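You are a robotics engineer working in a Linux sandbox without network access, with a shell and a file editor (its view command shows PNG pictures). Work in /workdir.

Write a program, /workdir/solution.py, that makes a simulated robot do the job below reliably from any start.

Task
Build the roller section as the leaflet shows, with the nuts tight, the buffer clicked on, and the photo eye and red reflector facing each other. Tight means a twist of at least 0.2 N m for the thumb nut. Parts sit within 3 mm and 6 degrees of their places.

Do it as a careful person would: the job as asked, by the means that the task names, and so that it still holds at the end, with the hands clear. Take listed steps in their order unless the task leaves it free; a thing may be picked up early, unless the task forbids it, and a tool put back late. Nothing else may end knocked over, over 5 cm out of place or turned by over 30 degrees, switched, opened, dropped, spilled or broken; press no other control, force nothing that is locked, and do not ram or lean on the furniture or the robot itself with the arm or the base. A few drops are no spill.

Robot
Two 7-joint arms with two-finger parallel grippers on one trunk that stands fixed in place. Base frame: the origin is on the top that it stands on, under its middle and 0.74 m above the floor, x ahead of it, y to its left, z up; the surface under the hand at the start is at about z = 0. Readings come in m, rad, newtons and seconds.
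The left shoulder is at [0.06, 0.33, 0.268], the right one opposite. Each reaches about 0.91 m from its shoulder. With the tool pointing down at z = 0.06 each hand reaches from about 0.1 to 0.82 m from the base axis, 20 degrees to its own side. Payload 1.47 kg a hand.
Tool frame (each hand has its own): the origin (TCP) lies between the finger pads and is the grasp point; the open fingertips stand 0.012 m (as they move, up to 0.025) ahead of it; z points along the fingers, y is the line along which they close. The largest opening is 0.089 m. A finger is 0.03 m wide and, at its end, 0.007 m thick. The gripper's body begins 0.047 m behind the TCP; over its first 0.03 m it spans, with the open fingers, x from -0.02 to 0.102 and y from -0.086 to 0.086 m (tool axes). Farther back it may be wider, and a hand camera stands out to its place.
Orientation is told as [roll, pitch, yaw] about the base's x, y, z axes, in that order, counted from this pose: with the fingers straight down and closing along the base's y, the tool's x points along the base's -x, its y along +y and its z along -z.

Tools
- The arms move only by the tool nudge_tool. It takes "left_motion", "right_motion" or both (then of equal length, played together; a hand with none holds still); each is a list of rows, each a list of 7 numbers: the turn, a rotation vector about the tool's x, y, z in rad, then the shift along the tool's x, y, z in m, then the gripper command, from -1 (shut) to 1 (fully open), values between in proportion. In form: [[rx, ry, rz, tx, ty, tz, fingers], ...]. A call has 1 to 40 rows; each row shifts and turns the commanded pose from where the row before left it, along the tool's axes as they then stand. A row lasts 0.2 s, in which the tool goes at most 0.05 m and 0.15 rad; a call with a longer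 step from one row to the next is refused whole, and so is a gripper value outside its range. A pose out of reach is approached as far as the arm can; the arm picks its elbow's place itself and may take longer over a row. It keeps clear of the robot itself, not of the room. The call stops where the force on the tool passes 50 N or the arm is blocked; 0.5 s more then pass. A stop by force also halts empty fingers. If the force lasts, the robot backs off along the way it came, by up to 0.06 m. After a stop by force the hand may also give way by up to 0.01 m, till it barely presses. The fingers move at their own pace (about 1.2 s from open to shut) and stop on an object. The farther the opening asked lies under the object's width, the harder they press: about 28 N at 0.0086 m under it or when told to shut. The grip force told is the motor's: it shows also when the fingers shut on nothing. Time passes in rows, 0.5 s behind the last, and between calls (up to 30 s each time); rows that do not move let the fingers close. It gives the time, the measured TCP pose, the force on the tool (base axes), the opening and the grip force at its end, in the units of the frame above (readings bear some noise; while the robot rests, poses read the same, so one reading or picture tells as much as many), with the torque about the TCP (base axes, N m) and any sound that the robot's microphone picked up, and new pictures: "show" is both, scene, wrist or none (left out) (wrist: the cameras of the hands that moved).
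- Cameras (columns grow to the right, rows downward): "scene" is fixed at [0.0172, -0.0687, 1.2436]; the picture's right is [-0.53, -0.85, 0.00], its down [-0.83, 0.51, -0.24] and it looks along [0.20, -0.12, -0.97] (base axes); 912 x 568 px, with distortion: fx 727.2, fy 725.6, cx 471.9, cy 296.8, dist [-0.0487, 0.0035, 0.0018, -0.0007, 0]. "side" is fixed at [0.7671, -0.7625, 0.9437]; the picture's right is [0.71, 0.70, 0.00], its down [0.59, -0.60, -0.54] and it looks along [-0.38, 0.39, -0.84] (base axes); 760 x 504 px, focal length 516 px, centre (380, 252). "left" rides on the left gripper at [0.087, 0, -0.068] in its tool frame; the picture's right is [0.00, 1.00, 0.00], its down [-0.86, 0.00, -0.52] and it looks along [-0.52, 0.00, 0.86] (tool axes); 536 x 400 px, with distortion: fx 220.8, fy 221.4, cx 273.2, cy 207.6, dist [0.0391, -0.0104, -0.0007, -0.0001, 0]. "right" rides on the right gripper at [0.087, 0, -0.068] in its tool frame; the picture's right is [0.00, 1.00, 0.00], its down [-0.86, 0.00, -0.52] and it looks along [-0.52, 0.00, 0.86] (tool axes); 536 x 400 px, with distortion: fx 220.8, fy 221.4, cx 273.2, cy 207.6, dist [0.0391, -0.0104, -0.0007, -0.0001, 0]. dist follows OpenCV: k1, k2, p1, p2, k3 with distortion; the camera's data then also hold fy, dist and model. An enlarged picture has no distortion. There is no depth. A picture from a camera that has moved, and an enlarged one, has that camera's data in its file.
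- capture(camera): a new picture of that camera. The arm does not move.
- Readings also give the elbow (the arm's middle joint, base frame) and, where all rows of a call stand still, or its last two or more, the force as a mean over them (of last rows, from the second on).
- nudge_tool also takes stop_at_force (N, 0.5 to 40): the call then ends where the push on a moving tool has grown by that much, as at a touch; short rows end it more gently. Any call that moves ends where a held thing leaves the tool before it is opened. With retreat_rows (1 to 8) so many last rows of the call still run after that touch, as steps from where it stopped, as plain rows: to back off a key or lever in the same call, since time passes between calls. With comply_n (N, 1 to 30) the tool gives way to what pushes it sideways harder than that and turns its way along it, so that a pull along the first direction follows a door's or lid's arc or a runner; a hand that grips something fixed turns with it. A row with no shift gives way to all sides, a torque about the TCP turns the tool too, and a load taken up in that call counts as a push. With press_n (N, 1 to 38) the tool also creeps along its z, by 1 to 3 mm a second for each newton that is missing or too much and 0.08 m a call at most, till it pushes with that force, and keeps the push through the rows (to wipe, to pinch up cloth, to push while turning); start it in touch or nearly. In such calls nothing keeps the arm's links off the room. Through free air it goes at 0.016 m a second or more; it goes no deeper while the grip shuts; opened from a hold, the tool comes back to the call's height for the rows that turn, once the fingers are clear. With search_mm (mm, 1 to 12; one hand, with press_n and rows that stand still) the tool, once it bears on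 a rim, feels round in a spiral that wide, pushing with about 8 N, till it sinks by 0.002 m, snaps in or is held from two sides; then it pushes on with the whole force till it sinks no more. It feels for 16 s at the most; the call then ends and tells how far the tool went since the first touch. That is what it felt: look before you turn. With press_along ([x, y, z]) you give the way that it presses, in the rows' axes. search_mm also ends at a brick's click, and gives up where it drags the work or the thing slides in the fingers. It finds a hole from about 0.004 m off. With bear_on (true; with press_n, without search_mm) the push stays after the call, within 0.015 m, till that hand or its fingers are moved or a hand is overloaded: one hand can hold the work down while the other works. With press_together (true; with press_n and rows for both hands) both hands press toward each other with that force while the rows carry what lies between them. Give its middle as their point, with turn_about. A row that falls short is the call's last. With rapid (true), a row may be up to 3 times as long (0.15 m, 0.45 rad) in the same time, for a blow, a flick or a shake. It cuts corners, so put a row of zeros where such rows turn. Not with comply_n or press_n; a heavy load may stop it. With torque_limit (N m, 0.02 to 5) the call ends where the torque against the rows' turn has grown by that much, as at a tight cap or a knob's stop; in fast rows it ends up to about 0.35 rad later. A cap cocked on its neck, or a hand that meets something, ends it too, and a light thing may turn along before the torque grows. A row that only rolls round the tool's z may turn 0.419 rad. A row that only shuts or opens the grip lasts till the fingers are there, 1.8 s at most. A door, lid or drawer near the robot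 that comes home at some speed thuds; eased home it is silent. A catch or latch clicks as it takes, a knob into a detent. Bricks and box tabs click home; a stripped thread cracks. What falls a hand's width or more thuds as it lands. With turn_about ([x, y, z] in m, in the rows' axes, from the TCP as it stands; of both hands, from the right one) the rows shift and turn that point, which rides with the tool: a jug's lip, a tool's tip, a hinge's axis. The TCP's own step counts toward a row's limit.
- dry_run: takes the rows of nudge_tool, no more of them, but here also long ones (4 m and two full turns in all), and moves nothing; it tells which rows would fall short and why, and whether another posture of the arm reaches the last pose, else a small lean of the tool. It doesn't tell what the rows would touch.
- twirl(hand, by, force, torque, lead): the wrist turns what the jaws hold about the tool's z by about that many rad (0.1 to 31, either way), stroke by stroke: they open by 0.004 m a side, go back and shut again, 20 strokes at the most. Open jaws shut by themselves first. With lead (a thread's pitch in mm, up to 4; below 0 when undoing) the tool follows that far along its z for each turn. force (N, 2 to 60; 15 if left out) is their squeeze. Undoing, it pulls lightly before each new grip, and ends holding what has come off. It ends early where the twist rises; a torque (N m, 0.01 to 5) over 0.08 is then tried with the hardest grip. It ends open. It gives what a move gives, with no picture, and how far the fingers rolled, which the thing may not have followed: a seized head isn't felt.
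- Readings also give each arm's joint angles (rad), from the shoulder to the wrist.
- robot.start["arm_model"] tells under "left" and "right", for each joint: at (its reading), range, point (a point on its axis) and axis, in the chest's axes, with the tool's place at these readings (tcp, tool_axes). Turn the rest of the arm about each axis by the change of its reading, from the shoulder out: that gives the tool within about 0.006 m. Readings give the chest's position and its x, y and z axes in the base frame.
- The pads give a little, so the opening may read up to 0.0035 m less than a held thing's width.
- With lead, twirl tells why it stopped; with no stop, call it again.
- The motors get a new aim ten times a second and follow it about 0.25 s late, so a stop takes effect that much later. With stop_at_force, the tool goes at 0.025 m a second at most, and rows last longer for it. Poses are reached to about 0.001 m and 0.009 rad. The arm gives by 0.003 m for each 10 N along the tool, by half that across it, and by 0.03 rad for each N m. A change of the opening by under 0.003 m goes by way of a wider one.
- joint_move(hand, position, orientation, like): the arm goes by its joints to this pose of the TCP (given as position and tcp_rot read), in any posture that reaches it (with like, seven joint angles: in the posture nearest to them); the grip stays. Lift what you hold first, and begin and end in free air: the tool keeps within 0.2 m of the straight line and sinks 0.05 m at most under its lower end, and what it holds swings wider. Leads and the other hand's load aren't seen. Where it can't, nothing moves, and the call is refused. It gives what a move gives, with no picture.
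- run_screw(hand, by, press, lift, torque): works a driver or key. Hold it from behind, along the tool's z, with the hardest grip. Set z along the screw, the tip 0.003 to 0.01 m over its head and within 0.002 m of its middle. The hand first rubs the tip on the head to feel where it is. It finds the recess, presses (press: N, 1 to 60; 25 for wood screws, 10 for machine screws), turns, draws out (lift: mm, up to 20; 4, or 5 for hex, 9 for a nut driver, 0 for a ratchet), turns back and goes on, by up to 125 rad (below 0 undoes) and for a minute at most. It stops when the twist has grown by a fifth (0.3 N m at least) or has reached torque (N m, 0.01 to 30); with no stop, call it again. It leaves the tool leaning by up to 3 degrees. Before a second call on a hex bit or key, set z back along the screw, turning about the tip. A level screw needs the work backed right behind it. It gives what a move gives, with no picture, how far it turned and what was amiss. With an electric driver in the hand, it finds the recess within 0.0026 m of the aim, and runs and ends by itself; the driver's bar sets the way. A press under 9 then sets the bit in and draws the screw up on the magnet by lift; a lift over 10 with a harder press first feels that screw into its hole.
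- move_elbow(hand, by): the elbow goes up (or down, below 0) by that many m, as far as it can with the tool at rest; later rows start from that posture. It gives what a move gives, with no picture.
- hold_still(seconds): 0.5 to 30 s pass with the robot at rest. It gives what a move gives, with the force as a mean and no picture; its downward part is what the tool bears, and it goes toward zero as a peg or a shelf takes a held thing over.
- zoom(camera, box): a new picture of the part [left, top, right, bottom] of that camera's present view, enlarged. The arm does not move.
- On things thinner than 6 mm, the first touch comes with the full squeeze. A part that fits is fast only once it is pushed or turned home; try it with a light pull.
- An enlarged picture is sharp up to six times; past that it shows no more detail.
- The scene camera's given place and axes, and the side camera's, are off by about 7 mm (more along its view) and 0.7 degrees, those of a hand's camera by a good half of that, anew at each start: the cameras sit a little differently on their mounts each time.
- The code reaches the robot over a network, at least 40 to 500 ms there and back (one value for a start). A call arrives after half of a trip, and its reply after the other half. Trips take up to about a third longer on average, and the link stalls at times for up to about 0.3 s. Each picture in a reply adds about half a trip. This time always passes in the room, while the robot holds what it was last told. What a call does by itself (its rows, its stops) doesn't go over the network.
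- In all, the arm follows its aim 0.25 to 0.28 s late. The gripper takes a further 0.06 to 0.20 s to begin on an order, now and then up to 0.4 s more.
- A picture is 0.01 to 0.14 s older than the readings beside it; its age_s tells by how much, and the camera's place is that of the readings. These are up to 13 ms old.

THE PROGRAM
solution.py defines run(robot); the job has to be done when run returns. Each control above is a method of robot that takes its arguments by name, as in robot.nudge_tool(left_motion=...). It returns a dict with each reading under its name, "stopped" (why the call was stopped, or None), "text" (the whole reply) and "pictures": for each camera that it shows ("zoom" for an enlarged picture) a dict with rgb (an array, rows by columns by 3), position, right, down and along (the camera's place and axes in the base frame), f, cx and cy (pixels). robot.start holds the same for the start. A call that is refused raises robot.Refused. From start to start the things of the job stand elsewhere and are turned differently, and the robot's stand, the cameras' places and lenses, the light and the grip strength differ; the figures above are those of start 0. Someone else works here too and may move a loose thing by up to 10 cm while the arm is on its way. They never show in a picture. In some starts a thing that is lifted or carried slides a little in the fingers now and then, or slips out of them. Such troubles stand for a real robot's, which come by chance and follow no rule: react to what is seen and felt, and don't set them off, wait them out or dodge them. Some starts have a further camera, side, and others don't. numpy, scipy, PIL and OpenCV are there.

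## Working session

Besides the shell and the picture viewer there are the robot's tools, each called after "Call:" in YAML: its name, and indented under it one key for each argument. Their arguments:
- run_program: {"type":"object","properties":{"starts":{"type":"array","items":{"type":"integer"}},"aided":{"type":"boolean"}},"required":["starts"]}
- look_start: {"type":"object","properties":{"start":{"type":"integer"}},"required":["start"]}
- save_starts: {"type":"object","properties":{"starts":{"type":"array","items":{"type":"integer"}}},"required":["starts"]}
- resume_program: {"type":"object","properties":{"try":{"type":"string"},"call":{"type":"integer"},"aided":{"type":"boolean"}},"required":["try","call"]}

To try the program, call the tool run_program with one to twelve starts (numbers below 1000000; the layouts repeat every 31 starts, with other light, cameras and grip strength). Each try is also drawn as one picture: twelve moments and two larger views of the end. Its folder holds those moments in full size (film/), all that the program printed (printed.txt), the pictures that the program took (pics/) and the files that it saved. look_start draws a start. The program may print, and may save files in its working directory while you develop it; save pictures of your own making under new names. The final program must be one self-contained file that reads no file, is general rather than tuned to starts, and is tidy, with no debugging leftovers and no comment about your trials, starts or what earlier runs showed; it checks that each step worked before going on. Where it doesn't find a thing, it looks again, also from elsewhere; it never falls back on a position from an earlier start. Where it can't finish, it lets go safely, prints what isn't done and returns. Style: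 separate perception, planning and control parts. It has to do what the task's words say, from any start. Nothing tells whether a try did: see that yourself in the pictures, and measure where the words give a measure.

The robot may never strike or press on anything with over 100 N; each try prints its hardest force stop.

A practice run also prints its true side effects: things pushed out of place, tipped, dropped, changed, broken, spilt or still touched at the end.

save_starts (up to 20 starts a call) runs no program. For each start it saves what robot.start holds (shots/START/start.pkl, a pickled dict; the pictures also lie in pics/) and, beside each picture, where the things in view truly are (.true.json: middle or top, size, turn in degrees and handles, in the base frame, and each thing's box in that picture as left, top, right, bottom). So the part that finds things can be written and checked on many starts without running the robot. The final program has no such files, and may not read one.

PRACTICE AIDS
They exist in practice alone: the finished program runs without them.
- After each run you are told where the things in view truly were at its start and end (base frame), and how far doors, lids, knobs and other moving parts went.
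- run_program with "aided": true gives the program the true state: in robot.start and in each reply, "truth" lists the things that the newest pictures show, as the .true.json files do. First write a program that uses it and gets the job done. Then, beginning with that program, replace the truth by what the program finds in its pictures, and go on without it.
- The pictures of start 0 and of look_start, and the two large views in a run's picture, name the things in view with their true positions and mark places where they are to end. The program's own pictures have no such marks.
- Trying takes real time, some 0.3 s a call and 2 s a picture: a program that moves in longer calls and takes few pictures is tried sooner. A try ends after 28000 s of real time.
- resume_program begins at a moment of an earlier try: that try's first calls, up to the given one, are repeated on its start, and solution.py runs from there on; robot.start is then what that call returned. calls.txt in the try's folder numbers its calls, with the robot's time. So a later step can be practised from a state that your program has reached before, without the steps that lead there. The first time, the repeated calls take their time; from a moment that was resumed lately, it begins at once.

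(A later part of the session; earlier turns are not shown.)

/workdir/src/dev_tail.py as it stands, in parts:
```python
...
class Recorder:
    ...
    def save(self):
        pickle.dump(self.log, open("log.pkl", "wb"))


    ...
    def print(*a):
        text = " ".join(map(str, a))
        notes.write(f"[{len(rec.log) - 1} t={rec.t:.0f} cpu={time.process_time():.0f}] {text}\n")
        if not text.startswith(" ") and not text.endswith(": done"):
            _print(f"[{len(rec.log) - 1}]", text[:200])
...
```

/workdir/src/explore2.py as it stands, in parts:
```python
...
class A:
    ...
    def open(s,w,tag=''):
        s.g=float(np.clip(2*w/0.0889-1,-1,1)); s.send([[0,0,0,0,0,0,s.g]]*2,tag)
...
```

Call:
run_program:
  starts: [69,70,71,72,73,74,75,76]

```text
start 69: the program ran to its end; ended at 2172 s after 705 calls; force stops 0; side effects: none; picture: runs/032_start69/film.png
truly, at the start (base frame, m): conveyor bed plate middle [0.425, 0.121, 0.046], turned -88.0 degrees; slotted side rail middle [0.338, -0.132, 0.018], turned 2.0 degrees; guide bar middle [0.36, -0.241, 0.009], turned 0.0 degrees; slotted side rail middle [0.344, -0.197, 0.018], turned -4.0 degrees; guide bar middle [0.292, -0.392, 0.009], turned 28.0 degrees; steel roller middle [0.258, 0.405, 0.022], turned -89.0 degrees; steel roller middle [0.351, 0.407, 0.022], turned -89.0 degrees; steel roller middle [0.345, 0.622, 0.016], turned -45.0 degrees; red rubber roller middle [0.271, 0.227, 0.016], turned -89.0 degrees; steel roller middle [0.305, 0.406, 0.022], turned -89.0 degrees; red rubber roller middle [0.566, 0.548, 0.016], turned 176.0 degrees; end stop middle [0.211, 0.561, 0.031], turned -109.0 degrees; post sleeve middle [0.202, 0.294, 0.028], turned 36.0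 degrees; post sleeve middle [0.068, -0.054, 0.028], turned 55.0 degrees; photo eye middle [0.087, 0.039, 0.011], turned 179.0 degrees; reflector middle [0.217, 0.204, 0.011], turned -95.0 degrees
truly, at the end (base frame, m): conveyor bed plate middle [0.425, 0.121, 0.046], turned -89.0 degrees; slotted side rail middle [0.353, 0.137, 0.028], turned -89.0 degrees; guide bar middle [0.495, 0.139, 0.055], turned 91.0 degrees; slotted side rail middle [0.494, 0.14, 0.028], turned 92.0 degrees; guide bar middle [0.355, 0.136, 0.055], turned 92.0 degrees; steel roller middle [0.425, 0.07, 0.038], turned 1.0 degrees; steel roller middle [0.421, 0.208, 0.038], turned -179.0 degrees; steel roller middle [0.42, 0.254, 0.038], turned -179.0 degrees; red rubber roller middle [0.426, 0.023, 0.038], turned -179.0 degrees; steel roller middle [0.422, 0.162, 0.038], turned -179.0 degrees; red rubber roller middle [0.423, 0.116, 0.038], turned -179.0 degrees; end stop middle [0.428, -0.045, 0.041], turned -89.0 degrees; post sleeve middle [0.523, 0.094, 0.038], turned -178.0 degrees; post sleeve middle [0.327, 0.089, 0.038], turned 91.0 degrees; photo eye middle [0.335, 0.089, 0.077], turned -89.0 degrees; reflector middle [0.519, 0.094, 0.077], turned -89.0 degrees
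side rail 1: done
side rail 2: done
steel roller in slot 1: done
steel roller in slot 2: done
steel roller in slot 3: done
red roller in slot 4: done
steel roller in slot 5: done
red roller in slot 6: done
guide bar 1: done
guide bar 2: done
thumb nut 1: done
thumb nut 2: done
thumb nut 3: done
thumb nut 4: done
end stop: done
buffer: done
post sleeve 1: done
post sleeve 2: done
photo eye: done
reflector: done

start 70: the program ran to its end; ended at 2224 s after 731 calls; force stops 0; side effects: none; picture: runs/032_start70/film.png
truly, at the start (base frame, m): conveyor bed plate middle [0.437, -0.037, 0.046], turned -89.0 degrees; slotted side rail middle [0.344, -0.257, 0.018], turned -2.0 degrees; guide bar middle [0.36, -0.341, 0.009], turned 0.0 degrees; slotted side rail middle [0.378, -0.306, 0.018], turned -1.0 degrees; guide bar middle [0.351, -0.383, 0.009], turned 177.0 degrees; steel roller middle [0.318, 0.544, 0.016], turned 16.0 degrees; steel roller middle [0.377, 0.292, 0.022], turned -92.0 degrees; steel roller middle [0.516, 0.288, 0.022], turned -92.0 degrees; red rubber roller middle [0.399, 0.415, 0.016], turned -8.0 degrees; steel roller middle [0.33, 0.293, 0.022], turned -92.0 degrees; red rubber roller middle [0.102, 0.172, 0.016], turned -20.0 degrees; end stop middle [0.234, 0.444, 0.031], turned -108.0 degrees; post sleeve middle [0.236, -0.167, 0.028], turned 12.0 degrees; post sleeve middle [0.188, 0.095, 0.028], turned -133.0 degrees; photo eye middle [0.206, -0.004, 0.011], turned -166.0 degrees; reflector middle [0.232, -0.113, 0.011], turned -21.0 degrees
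truly, at the end (base frame, m): conveyor bed plate middle [0.436, -0.037, 0.046], turned -89.0 degrees; slotted side rail middle [0.507, -0.02, 0.028], turned 91.0 degrees; guide bar middle [0.506, -0.019, 0.055], turned 91.0 degrees; slotted side rail middle [0.365, -0.022, 0.028], turned 91.0 degrees; guide bar middle [0.366, -0.023, 0.055], turned -89.0 degrees; steel roller middle [0.432, 0.094, 0.038], turned 1.0 degrees; steel roller middle [0.434, 0.002, 0.038], turned 1.0 degrees; steel roller middle [0.436, 0.048, 0.038], turned 1.0 degrees; red rubber roller middle [0.436, -0.044, 0.038], turned 1.0 degrees; steel roller middle [0.436, -0.09, 0.038], turned 1.0 degrees; red rubber roller middle [0.437, -0.136, 0.038], turned -179.0 degrees; end stop middle [0.439, -0.204, 0.041], turned -89.0 degrees; post sleeve middle [0.534, -0.065, 0.038], turned -89.0 degrees; post sleeve middle [0.338, -0.07, 0.038], turned -89.0 degrees; photo eye middle [0.345, -0.068, 0.077], turned -89.0 degrees; reflector middle [0.53, -0.064, 0.077], turned -89.0 degrees
side rail 1: done
side rail 2: done
steel roller in slot 1: done
steel roller in slot 2: done
steel roller in slot 3: done
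red roller in slot 4: done
steel roller in slot 5: done
red roller in slot 6: done
guide bar 1: done
guide bar 2: done
thumb nut 1: done
thumb nut 2: done
thumb nut 3: the thumb nut has slipped out of the fingers
thumb nut 3: done
thumb nut 4: done
end stop: done
buffer: done
post sleeve 1: done
post sleeve 2: done
photo eye: done
reflector: done

start 71: the program ran to its end; ended at 1784 s after 606 calls; force stops 0; side effects: none; picture: runs/032_start71/film.png
truly, at the start (base frame, m): conveyor bed plate middle [0.434, -0.022, 0.046], turned -92.0 degrees; slotted side rail middle [0.283, -0.244, 0.018], turned 2.0 degrees; guide bar middle [0.46, -0.48, 0.009], turned -6.0 degrees; slotted side rail middle [0.365, -0.348, 0.018], turned -177.0 degrees; guide bar middle [0.483, -0.423, 0.009], turned 0.0 degrees; steel roller middle [0.466, 0.501, 0.016], turned -54.0 degrees; steel roller middle [0.396, 0.305, 0.022], turned -88.0 degrees; steel roller middle [0.535, 0.309, 0.022], turned -88.0 degrees; red rubber roller middle [0.442, 0.306, 0.022], turned -88.0 degrees; steel roller middle [0.349, 0.303, 0.022], turned -88.0 degrees; red rubber roller middle [0.489, 0.308, 0.022], turned -88.0 degrees; end stop middle [0.276, 0.444, 0.031], turned -84.0 degrees; post sleeve middle [0.178, -0.299, 0.028], turned -80.0 degrees; post sleeve middle [0.483, -0.244, 0.028], turned 143.0 degrees; photo eye middle [0.263, -0.136, 0.011], turned -153.0 degrees; reflector middle [0.183, 0.288, 0.011], turned 172.0 degrees
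truly, at the end (base frame, m): conveyor bed plate middle [0.433, -0.023, 0.046], turned -92.0 degrees; slotted side rail middle [0.503, -0.007, 0.028], turned -92.0 degrees; guide bar middle [0.364, -0.004, 0.055], turned 88.0 degrees; slotted side rail middle [0.364, -0.003, 0.028], turned -92.0 degrees; guide bar middle [0.504, -0.008, 0.055], turned 88.0 degrees; steel roller middle [0.436, 0.11, 0.038], turned -2.0 degrees; steel roller middle [0.433, 0.018, 0.038], turned -2.0 degrees; steel roller middle [0.433, -0.074, 0.038], turned -2.0 degrees; red rubber roller middle [0.431, -0.029, 0.038], turned -2.0 degrees; steel roller middle [0.434, 0.064, 0.038], turned -2.0 degrees; red rubber roller middle [0.429, -0.121, 0.038], turned -2.0 degrees; end stop middle [0.428, -0.189, 0.041], turned -92.0 degrees; post sleeve middle [0.335, -0.05, 0.038], turned -92.0 degrees; post sleeve middle [0.53, -0.054, 0.038], turned 179.0 degrees; photo eye middle [0.342, -0.05, 0.077], turned -92.0 degrees; reflector middle [0.527, -0.055, 0.077], turned -92.0 degrees
side rail 1: done
side rail 2: done
steel roller in slot 1: done
steel roller in slot 2: done
steel roller in slot 3: done
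red roller in slot 4: done
steel roller in slot 5: done
red roller in slot 6: done
guide bar 1: done
guide bar 2: done
thumb nut 1: done
thumb nut 2: done
thumb nut 3: done
thumb nut 4: done
end stop: done
buffer: done
post sleeve 1: done
post sleeve 2: done
photo eye: done
reflector: done

start 72: the program ran to its end; ended at 2319 s after 861 calls; force stops 0; side effects: none; picture: runs/032_start72/film.png
truly, at the start (base frame, m): conveyor bed plate middle [0.44, -0.094, 0.046], turned -90.0 degrees; slotted side rail middle [0.368, -0.336, 0.018], turned -4.0 degrees; guide bar middle [0.364, -0.44, 0.009], turned 176.0 degrees; slotted side rail middle [0.4, -0.39, 0.018], turned 2.0 degrees; guide bar middle [0.472, -0.516, 0.009], turned -12.0 degrees; steel roller middle [0.229, 0.217, 0.022], turned -100.0 degrees; steel roller middle [0.321, 0.201, 0.022], turned -100.0 degrees; steel roller middle [0.371, 0.403, 0.016], turned -154.0 degrees; red rubber roller middle [0.112, 0.117, 0.016], turned -110.0 degrees; steel roller middle [0.275, 0.209, 0.022], turned -100.0 degrees; red rubber roller middle [0.413, 0.185, 0.022], turned -100.0 degrees; end stop middle [0.272, 0.326, 0.031], turned -90.0 degrees; post sleeve middle [0.22, -0.133, 0.028], turned 150.0 degrees; post sleeve middle [0.217, -0.217, 0.028], turned 104.0 degrees; photo eye middle [0.169, -0.332, 0.011], turned -104.0 degrees; reflector middle [0.099, -0.192, 0.011], turned 96.0 degrees
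truly, at the end (base frame, m): conveyor bed plate middle [0.439, -0.094, 0.046], turned -90.0 degrees; slotted side rail middle [0.51, -0.078, 0.028], turned 90.0 degrees; guide bar middle [0.37, -0.077, 0.055], turned -90.0 degrees; slotted side rail middle [0.369, -0.078, 0.028], turned 90.0 degrees; guide bar middle [0.51, -0.077, 0.055], turned 90.0 degrees; steel roller middle [0.441, -0.147, 0.038], turned 180.0 degrees; steel roller middle [0.438, -0.009, 0.038], turned 0.0 degrees; steel roller middle [0.438, 0.037, 0.038], turned 180.0 degrees; red rubber roller middle [0.439, -0.101, 0.038], turned 180.0 degrees; steel roller middle [0.438, -0.055, 0.038], turned -180.0 degrees; red rubber roller middle [0.439, -0.193, 0.038], turned 180.0 degrees; end stop middle [0.439, -0.261, 0.041], turned 90.0 degrees; post sleeve middle [0.537, -0.124, 0.038], turned 0.0 degrees; post sleeve middle [0.342, -0.124, 0.038], turned -180.0 degrees; photo eye middle [0.349, -0.125, 0.077], turned -90.0 degrees; reflector middle [0.534, -0.124, 0.077], turned -90.0 degrees
side rail 1: done
side rail 2: done
steel roller in slot 1: done
steel roller in slot 2: done
steel roller in slot 3: done
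red roller in slot 4: done
steel roller in slot 5: done
red roller in slot 6: done
guide bar 1: done
guide bar 2: done
thumb nut 1: done
thumb nut 2: done
thumb nut 3: the thumb nut has slipped out of the fingers
thumb nut 3: done
thumb nut 4: done
end stop: the end stop has slipped out of the fingers
end stop: the right arm did not get where it should (stopped in row 7 (right hand): the held thing left the tool; the commanded pose is now the measured one)
end stop: done
buffer: the buffer does not go into its place
end stop: the buffer does not click onto it, so it is turned over
end stop: done
buffer: done
post sleeve 1: done
post sleeve 2: done
photo eye: the photo eye has slipped out of the fingers
photo eye: done
reflector: done

start 73: the program ran to its end; ended at 1930 s after 663 calls; force stops 0; side effects: none; picture: runs/032_start73/film.png
truly, at the start (base frame, m): conveyor bed plate middle [0.447, -0.024, 0.046], turned -89.0 degrees; slotted side rail middle [0.517, -0.459, 0.018], turned 5.0 degrees; guide bar middle [0.385, -0.35, 0.009], turned -3.0 degrees; slotted side rail middle [0.369, -0.296, 0.018], turned -2.0 degrees; guide bar middle [0.371, -0.398, 0.009], turned -1.0 degrees; steel roller middle [0.245, 0.325, 0.022], turned -102.0 degrees; steel roller middle [0.336, 0.305, 0.022], turned -102.0 degrees; steel roller middle [0.472, 0.275, 0.022], turned -102.0 degrees; red rubber roller middle [0.541, 0.476, 0.016], turned -133.0 degrees; steel roller middle [0.225, 0.013, 0.016], turned -36.0 degrees; red rubber roller middle [0.427, 0.285, 0.022], turned -102.0 degrees; end stop middle [0.176, 0.443, 0.031], turned -82.0 degrees; post sleeve middle [0.221, 0.118, 0.028], turned 86.0 degrees; post sleeve middle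 [0.283, -0.222, 0.028], turned 120.0 degrees; photo eye middle [0.287, 0.165, 0.011], turned -17.0 degrees; reflector middle [0.111, -0.188, 0.011], turned -61.0 degrees
truly, at the end (base frame, m): conveyor bed plate middle [0.446, -0.026, 0.046], turned -89.0 degrees; slotted side rail middle [0.375, -0.01, 0.028], turned 91.0 degrees; guide bar middle [0.516, -0.009, 0.055], turned 91.0 degrees; slotted side rail middle [0.515, -0.007, 0.028], turned 91.0 degrees; guide bar middle [0.375, -0.01, 0.055], turned 91.0 degrees; steel roller middle [0.447, -0.077, 0.038], turned -179.0 degrees; steel roller middle [0.442, 0.061, 0.038], turned -179.0 degrees; steel roller middle [0.445, 0.015, 0.038], turned -179.0 degrees; red rubber roller middle [0.444, -0.031, 0.038], turned -179.0 degrees; steel roller middle [0.443, 0.106, 0.038], turned 1.0 degrees; red rubber roller middle [0.449, -0.123, 0.038], turned -179.0 degrees; end stop middle [0.449, -0.193, 0.041], turned 91.0 degrees; post sleeve middle [0.349, -0.056, 0.038], turned -179.0 degrees; post sleeve middle [0.544, -0.054, 0.038], turned 1.0 degrees; photo eye middle [0.356, -0.057, 0.077], turned -89.0 degrees; reflector middle [0.54, -0.054, 0.077], turned -89.0 degrees
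side rail 1: done
side rail 2: the side rail has slipped out of the fingers
side rail 2: done
steel roller in slot 1: done
steel roller in slot 2: done
steel roller in slot 3: done
red roller in slot 4: done
steel roller in slot 5: done
red roller in slot 6: done
guide bar 1: done
guide bar 2: the guide bar has slipped out of the fingers
guide bar 2: done
thumb nut 1: done
thumb nut 2: done
thumb nut 3: done
thumb nut 4: the thumb nut has slipped out of the fingers
thumb nut 4: the right arm did not get where it should (it fell short)
thumb nut 4: done
end stop: done
buffer: done
post sleeve 1: done
post sleeve 2: done
photo eye: the left arm did not get where it should (it fell short)
photo eye: done
reflector: the left arm did not get where it should (stopped in row 37 (left hand): the arm was blocked (arm near the other arm); the commanded pose is now the measured one)
reflector: done

start 74: the program ran to its end; ended at 1717 s after 651 calls; force stops 0; side effects: none; picture: runs/032_start74/film.png
truly, at the start (base frame, m): conveyor bed plate middle [0.426, -0.229, 0.046], turned 91.0 degrees; slotted side rail middle [0.45, -0.456, 0.018], turned 0.0 degrees; guide bar middle [0.102, -0.515, 0.009], turned -156.0 degrees; slotted side rail middle [0.502, -0.694, 0.018], turned -10.0 degrees; guide bar middle [0.294, -0.629, 0.009], turned 179.0 degrees; steel roller middle [0.258, 0.118, 0.022], turned -89.0 degrees; steel roller middle [0.351, 0.121, 0.022], turned -89.0 degrees; steel roller middle [0.454, 0.295, 0.016], turned -108.0 degrees; red rubber roller middle [0.397, 0.122, 0.022], turned -89.0 degrees; steel roller middle [0.304, 0.12, 0.022], turned -89.0 degrees; red rubber roller middle [0.098, 0.19, 0.016], turned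 -113.0 degrees; end stop middle [0.351, 0.246, 0.031], turned -62.0 degrees; post sleeve middle [0.247, -0.148, 0.028], turned -153.0 degrees; post sleeve middle [0.118, -0.187, 0.028], turned 77.0 degrees; photo eye middle [0.136, -0.071, 0.011], turned 155.0 degrees; reflector middle [0.224, -0.367, 0.011], turned 39.0 degrees
truly, at the end (base frame, m): conveyor bed plate middle [0.426, -0.229, 0.046], turned 91.0 degrees; slotted side rail middle [0.497, -0.245, 0.028], turned -89.0 degrees; guide bar middle [0.497, -0.243, 0.055], turned -89.0 degrees; slotted side rail middle [0.356, -0.247, 0.028], turned -89.0 degrees; guide bar middle [0.356, -0.246, 0.055], turned -89.0 degrees; steel roller middle [0.426, -0.361, 0.038], turned -179.0 degrees; steel roller middle [0.425, -0.269, 0.038], turned -179.0 degrees; steel roller middle [0.425, -0.177, 0.038], turned -179.0 degrees; red rubber roller middle [0.426, -0.223, 0.038], turned -179.0 degrees; steel roller middle [0.426, -0.315, 0.038], turned -179.0 degrees; red rubber roller middle [0.424, -0.13, 0.038], turned -179.0 degrees; end stop middle [0.423, -0.063, 0.041], turned -89.0 degrees; post sleeve middle [0.328, -0.201, 0.038], turned -89.0 degrees; post sleeve middle [0.523, -0.197, 0.038], turned 1.0 degrees; photo eye middle [0.517, -0.197, 0.077], turned 91.0 degrees; reflector middle [0.332, -0.201, 0.077], turned 91.0 degrees
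side rail 1: done
side rail 2: done
steel roller in slot 1: done
steel roller in slot 2: done
steel roller in slot 3: done
red roller in slot 4: done
steel roller in slot 5: done
red roller in slot 6: the right arm did not get where it should (stopped in row 1 (left hand): the arm was blocked (arm near the other arm); the commanded pose is now the measured one)
red roller in slot 6: done
guide bar 1: done
guide bar 2: done
thumb nut 1: the fingers did not close on the thumb nut
thumb nut 1: done
thumb nut 2: done
thumb nut 3: done
thumb nut 4: done
end stop: done
buffer: done
post sleeve 1: done
a reflector is not seen where it was
post sleeve 2: done
photo eye: done
reflector: done

start 75: the program ran to its end; ended at 1842 s after 576 calls; force stops 0; side effects: none; picture: runs/032_start75/film.png
truly, at the start (base frame, m): conveyor bed plate middle [0.441, 0.0, 0.046], turned -87.0 degrees; slotted side rail middle [0.357, -0.218, 0.018], turned 1.0 degrees; guide bar middle [0.43, -0.346, 0.009], turned 3.0 degrees; slotted side rail middle [0.349, -0.273, 0.018], turned -4.0 degrees; guide bar middle [0.541, -0.485, 0.009], turned -1.0 degrees; steel roller middle [0.285, 0.321, 0.022], turned -93.0 degrees; steel roller middle [0.378, 0.316, 0.022], turned -93.0 degrees; steel roller middle [0.44, 0.511, 0.016], turned -145.0 degrees; red rubber roller middle [0.424, 0.313, 0.022], turned -93.0 degrees; steel roller middle [0.331, 0.319, 0.022], turned -93.0 degrees; red rubber roller middle [0.471, 0.311, 0.022], turned -93.0 degrees; end stop middle [0.213, 0.435, 0.031], turned -71.0 degrees; post sleeve middle [0.289, -0.135, 0.028], turned 10.0 degrees; post sleeve middle [0.279, -0.026, 0.028], turned 57.0 degrees; photo eye middle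 [0.264, -0.092, 0.011], turned 85.0 degrees; reflector middle [0.187, 0.077, 0.011], turned 84.0 degrees
truly, at the end (base frame, m): conveyor bed plate middle [0.441, 0.0, 0.046], turned -87.0 degrees; slotted side rail middle [0.37, 0.013, 0.028], turned 93.0 degrees; guide bar middle [0.51, 0.02, 0.055], turned 93.0 degrees; slotted side rail middle [0.51, 0.02, 0.028], turned 93.0 degrees; guide bar middle [0.37, 0.014, 0.055], turned 93.0 degrees; steel roller middle [0.442, -0.053, 0.038], turned -177.0 degrees; steel roller middle [0.436, 0.085, 0.038], turned -177.0 degrees; steel roller middle [0.434, 0.131, 0.038], turned -177.0 degrees; red rubber roller middle [0.446, -0.099, 0.038], turned -177.0 degrees; steel roller middle [0.437, 0.039, 0.038], turned -177.0 degrees; red rubber roller middle [0.443, -0.006, 0.038], turned -177.0 degrees; end stop middle [0.449, -0.166, 0.041], turned -87.0 degrees; post sleeve middle [0.344, -0.034, 0.038], turned 3.0 degrees; post sleeve middle [0.539, -0.024, 0.038], turned -87.0 degrees; photo eye middle [0.352, -0.035, 0.077], turned -87.0 degrees; reflector middle [0.537, -0.025, 0.077], turned -87.0 degrees
side rail 1: done
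side rail 2: done
steel roller in slot 1: done
steel roller in slot 2: done
steel roller in slot 3: done
red roller in slot 4: done
steel roller in slot 5: done
red roller in slot 6: done
guide bar 1: done
guide bar 2: done
thumb nut 1: done
thumb nut 2: done
thumb nut 3: done
thumb nut 4: done
end stop: done
buffer: done
post sleeve 1: done
post sleeve 2: done
photo eye: done
reflector: done

start 76: the program ran to its end; ended at 1862 s after 611 calls; force stops 0; side effects: none; picture: runs/032_start76/film.png
truly, at the start (base frame, m): conveyor bed plate middle [0.445, 0.077, 0.046], turned -90.0 degrees; slotted side rail middle [0.122, -0.125, 0.018], turned -176.0 degrees; guide bar middle [0.464, -0.261, 0.009], turned -179.0 degrees; slotted side rail middle [0.347, -0.196, 0.018], turned 1.0 degrees; guide bar middle [0.408, -0.36, 0.009], turned 3.0 degrees; steel roller middle [0.108, 0.52, 0.016], turned 110.0 degrees; steel roller middle [0.405, 0.391, 0.022], turned -95.0 degrees; steel roller middle [0.571, 0.554, 0.016], turned 31.0 degrees; red rubber roller middle [0.451, 0.387, 0.022], turned -95.0 degrees; steel roller middle [0.359, 0.396, 0.022], turned -95.0 degrees; red rubber roller middle [0.498, 0.383, 0.022], turned -95.0 degrees; end stop middle [0.268, 0.573, 0.031], turned -53.0 degrees; post sleeve middle [0.261, 0.162, 0.028], turned 40.0 degrees; post sleeve middle [0.29, 0.045, 0.028], turned -120.0 degrees; photo eye middle [0.156, -0.007, 0.011], turned -82.0 degrees; reflector middle [0.246, -0.06, 0.011], turned 43.0 degrees
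truly, at the end (base frame, m): conveyor bed plate middle [0.445, 0.076, 0.046], turned -90.0 degrees; slotted side rail middle [0.374, 0.094, 0.028], turned 90.0 degrees; guide bar middle [0.375, 0.094, 0.055], turned -90.0 degrees; slotted side rail middle [0.516, 0.094, 0.028], turned 90.0 degrees; guide bar middle [0.516, 0.092, 0.055], turned 90.0 degrees; steel roller middle [0.444, 0.025, 0.038], turned 0.0 degrees; steel roller middle [0.444, 0.117, 0.038], turned 180.0 degrees; steel roller middle [0.445, 0.209, 0.038], turned 0.0 degrees; red rubber roller middle [0.443, 0.071, 0.038], turned 180.0 degrees; steel roller middle [0.444, 0.163, 0.038], turned 180.0 degrees; red rubber roller middle [0.443, -0.021, 0.038], turned 180.0 degrees; end stop middle [0.444, -0.09, 0.041], turned -90.0 degrees; post sleeve middle [0.348, 0.047, 0.038], turned 90.0 degrees; post sleeve middle [0.543, 0.046, 0.038], turned -90.0 degrees; photo eye middle [0.355, 0.047, 0.077], turned -90.0 degrees; reflector middle [0.54, 0.046, 0.077], turned -90.0 degrees
side rail 1: done
side rail 2: done
steel roller in slot 1: done
steel roller in slot 2: done
steel roller in slot 3: done
red roller in slot 4: done
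steel roller in slot 5: done
red roller in slot 6: done
guide bar 1: done
guide bar 2: done
thumb nut 1: done
thumb nut 2: done
thumb nut 3: the fingers did not close on the thumb nut
thumb nut 3: done
thumb nut 4: done
end stop: done
buffer: done
post sleeve 1: done
post sleeve 2: done
photo eye: done
reflector: done
```

```bash
cd /workdir; ls runs/032_start72; ls runs/032_start72/film; tail -5 runs/032_start72/printed.txt; head -5 runs/032_start72/calls.txt; grep -c . runs/032_start72/calls.txt
```

```text
calls.txt
film
film.png
pics
printed.txt
solution.py
00_0s.png
01_53s.png
02_114s.png
03_182s.png
04_288s.png
05_408s.png
06_709s.png
07_1021s.png
08_1323s.png
09_1661s.png
10_1941s.png
11_2319s.png
post sleeve 1: done
post sleeve 2: done
photo eye: the photo eye has slipped out of the fingers
photo eye: done
reflector: done
1 7.9 s nudge_tool
2 14.9 s nudge_tool
3 15.1 s zoom
4 18.3 s nudge_tool
5 18.5 s zoom
861
```

View /workdir/runs/032_start72/film.png

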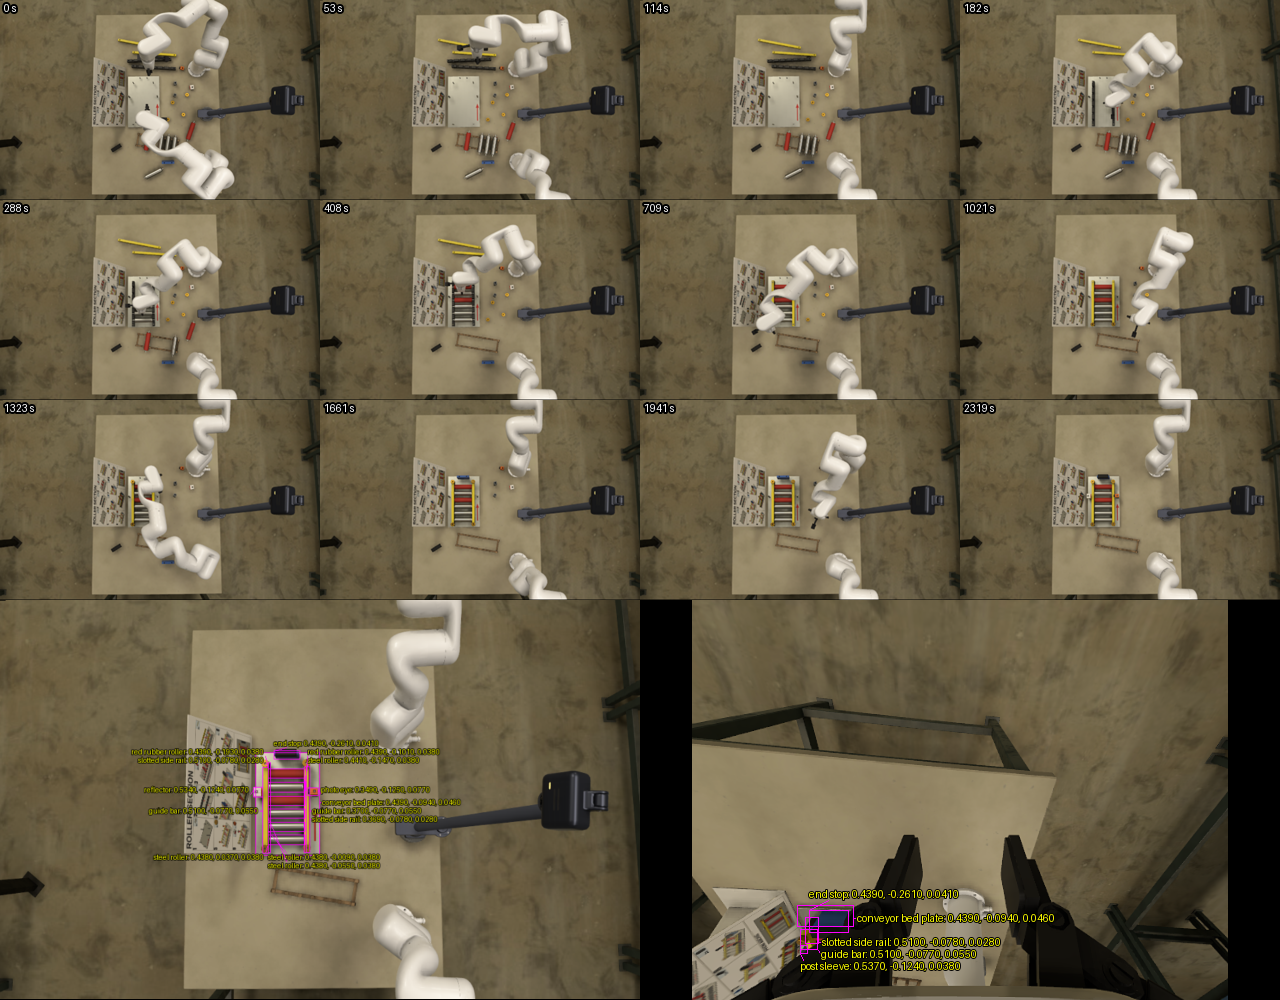

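```bash
cd /workdir; cat > dev_measure.py <<'E'
import numpy as np,sys
# start: plate x y yaw | rails+bars (x y)*4 | rollers (x y)*6 | stop | sleeves | eye | reflector      (mm, from the replies)
def measure(line):
    n,rest=line.split(':'); g=[np.array(p.split(),float) for p in rest.split('|')]
    px,py,yaw=g[0]; a=np.radians(yaw); R=np.array([[np.cos(a),np.sin(a)],[-np.sin(a),np.cos(a)]])
    loc=lambda p:(p.reshape(-1,2)-(px,py))@R.T
    want=[[(-16.5,70),(-16.5,-70)],[(-16.5+46*(k-2.5),0) for k in range(6)],[(166.5,0)],[(29.5,98),(29.5,-98)],[(29.5,-91)],[(29.5,94)]]
    out=[]
    for name,p,w in zip(('long','roll','stop','slv','eye','refl'),g[1:],want):
        d=loc(p)[:,None]-np.array(w); e=d[np.arange(len(d)),np.linalg.norm(d,axis=2).argmin(1)]; k=np.linalg.norm(e,axis=1).argmax()
        out.append('%s %.1f(%.1f,%.1f)'%(name,np.linalg.norm(e[k]),*e[k]))
    print(n,' '.join(out))
for l in sys.stdin:
    if l.strip(): measure(l)
E
./py dev_measure.py <<'E'
69: 425 121 -88.5 | 353 137 495 139 494 140 355 136 | 425 70 421 208 420 254 426 23 422 162 423 116 | 428 -45 | 523 94 327 89 | 335 89 | 519 94
70: 436 -37 -89 | 507 -20 506 -19 365 -22 366 -23 | 432 94 434 2 436 48 436 -44 436 -90 437 -136 | 439 -204 | 534 -65 338 -70 | 345 -68 | 530 -64
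71: 433 -23 -92 | 503 -7 364 -4 364 -3 504 -8 | 436 110 433 18 433 -74 431 -29 434 64 429 -121 | 428 -189 | 335 -50 530 -54 | 342 -50 | 527 -55
72: 439 -94 -90 | 510 -78 370 -77 369 -78 510 -77 | 441 -147 438 -9 438 37 439 -101 438 -55 439 -193 | 439 -261 | 537 -124 342 -124 | 349 -125 | 534 -124
73: 446 -26 -89 | 375 -10 516 -9 515 -7 375 -10 | 447 -77 442 61 445 15 444 -31 443 106 449 -123 | 449 -193 | 349 -56 544 -54 | 356 -57 | 540 -54
74: 426 -229 91 | 497 -245 497 -243 356 -247 356 -246 | 426 -361 425 -269 425 -177 426 -223 426 -315 424 -130 | 423 -63 | 328 -201 523 -197 | 517 -197 | 332 -201
75: 441 0 -87 | 370 13 510 20 510 20 370 14 | 442 -53 436 85 434 131 446 -99 437 39 443 -6 | 449 -166 | 344 -34 539 -24 | 352 -35 | 537 -25
76: 445 76 -90 | 374 94 375 94 516 94 516 92 | 444 25 444 117 445 209 443 71 444 163 443 -21 | 444 -90 | 348 47 543 46 | 355 47 | 540 46
E
cat > /tmp/last.py <<'E'
import glob,sys,os
from PIL import Image
runs=sorted(glob.glob('/workdir/runs/%s_start*'%sys.argv[1])); W,H=400,300
S=Image.new('RGB',(4*W,H*((len(runs)+1)//2)))
for k,r in enumerate(runs):
    P=sorted(glob.glob(r+'/pics/*_zoom.png'),key=lambda f:int(os.path.basename(f).split('_')[0]))
    for j,f in enumerate((P[-2],P[-1])):
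        S.paste(Image.open(f).convert('RGB').resize((W,H)),(((k%2)*2+j)*W,(k//2)*H))
S.save('/tmp/s.png'); print([os.path.basename(r) for r in runs])
E
./py /tmp/last.py 032
```

```text
69 long 2.1(-1.4,-1.6) roll 2.6(-1.6,-2.1) stop 1.4(-0.5,-1.3) slv 0.8(-0.1,-0.8) eye 0.2(0.1,0.2) refl 0.7(-0.0,-0.7)
70 long 1.5(0.7,1.3) roll 1.8(0.5,-1.7) stop 0.5(0.5,0.1) slv 1.9(1.8,-0.6) eye 0.5(-0.1,-0.5) refl 1.0(-0.9,-0.5)
71 long 2.0(-1.9,-0.6) roll 2.5(-1.5,-2.0) stop 0.9(-0.4,0.8) slv 1.9(-1.9,0.0) eye 1.2(0.7,1.0) refl 1.3(-0.8,1.1)
72 long 1.1(0.5,1.0) roll 2.1(0.5,2.0) stop 0.5(0.5,-0.0) slv 1.1(0.5,1.0) eye 1.8(1.5,1.0) refl 1.1(0.5,1.0)
73 long 1.5(-1.3,-0.7) roll 2.9(-1.6,-2.5) stop 0.5(0.5,0.1) slv 1.3(-1.2,0.5) eye 0.5(-0.1,0.5) refl 0.5(0.1,-0.5)
74 long 1.5(1.3,-0.7) roll 2.4(-0.5,2.3) stop 0.5(-0.5,0.1) slv 0.9(0.8,0.5) eye 1.1(0.9,-0.5) refl 0.5(0.1,-0.5)
75 long 1.2(-1.2,-0.2) roll 2.0(0.3,-2.0) stop 0.8(-0.3,-0.7) slv 1.4(-0.4,-1.4) eye 0.8(0.8,0.3) refl 0.7(0.5,0.6)
76 long 1.8(-1.5,-1.0) roll 2.5(-1.5,-2.0) stop 1.1(-0.5,-1.0) slv 1.1(-0.5,1.0) eye 1.1(-0.5,1.0) refl 1.1(0.5,1.0)
['032_start69', '032_start70', '032_start71', '032_start72', '032_start73', '032_start74', '032_start75', '032_start76']
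```

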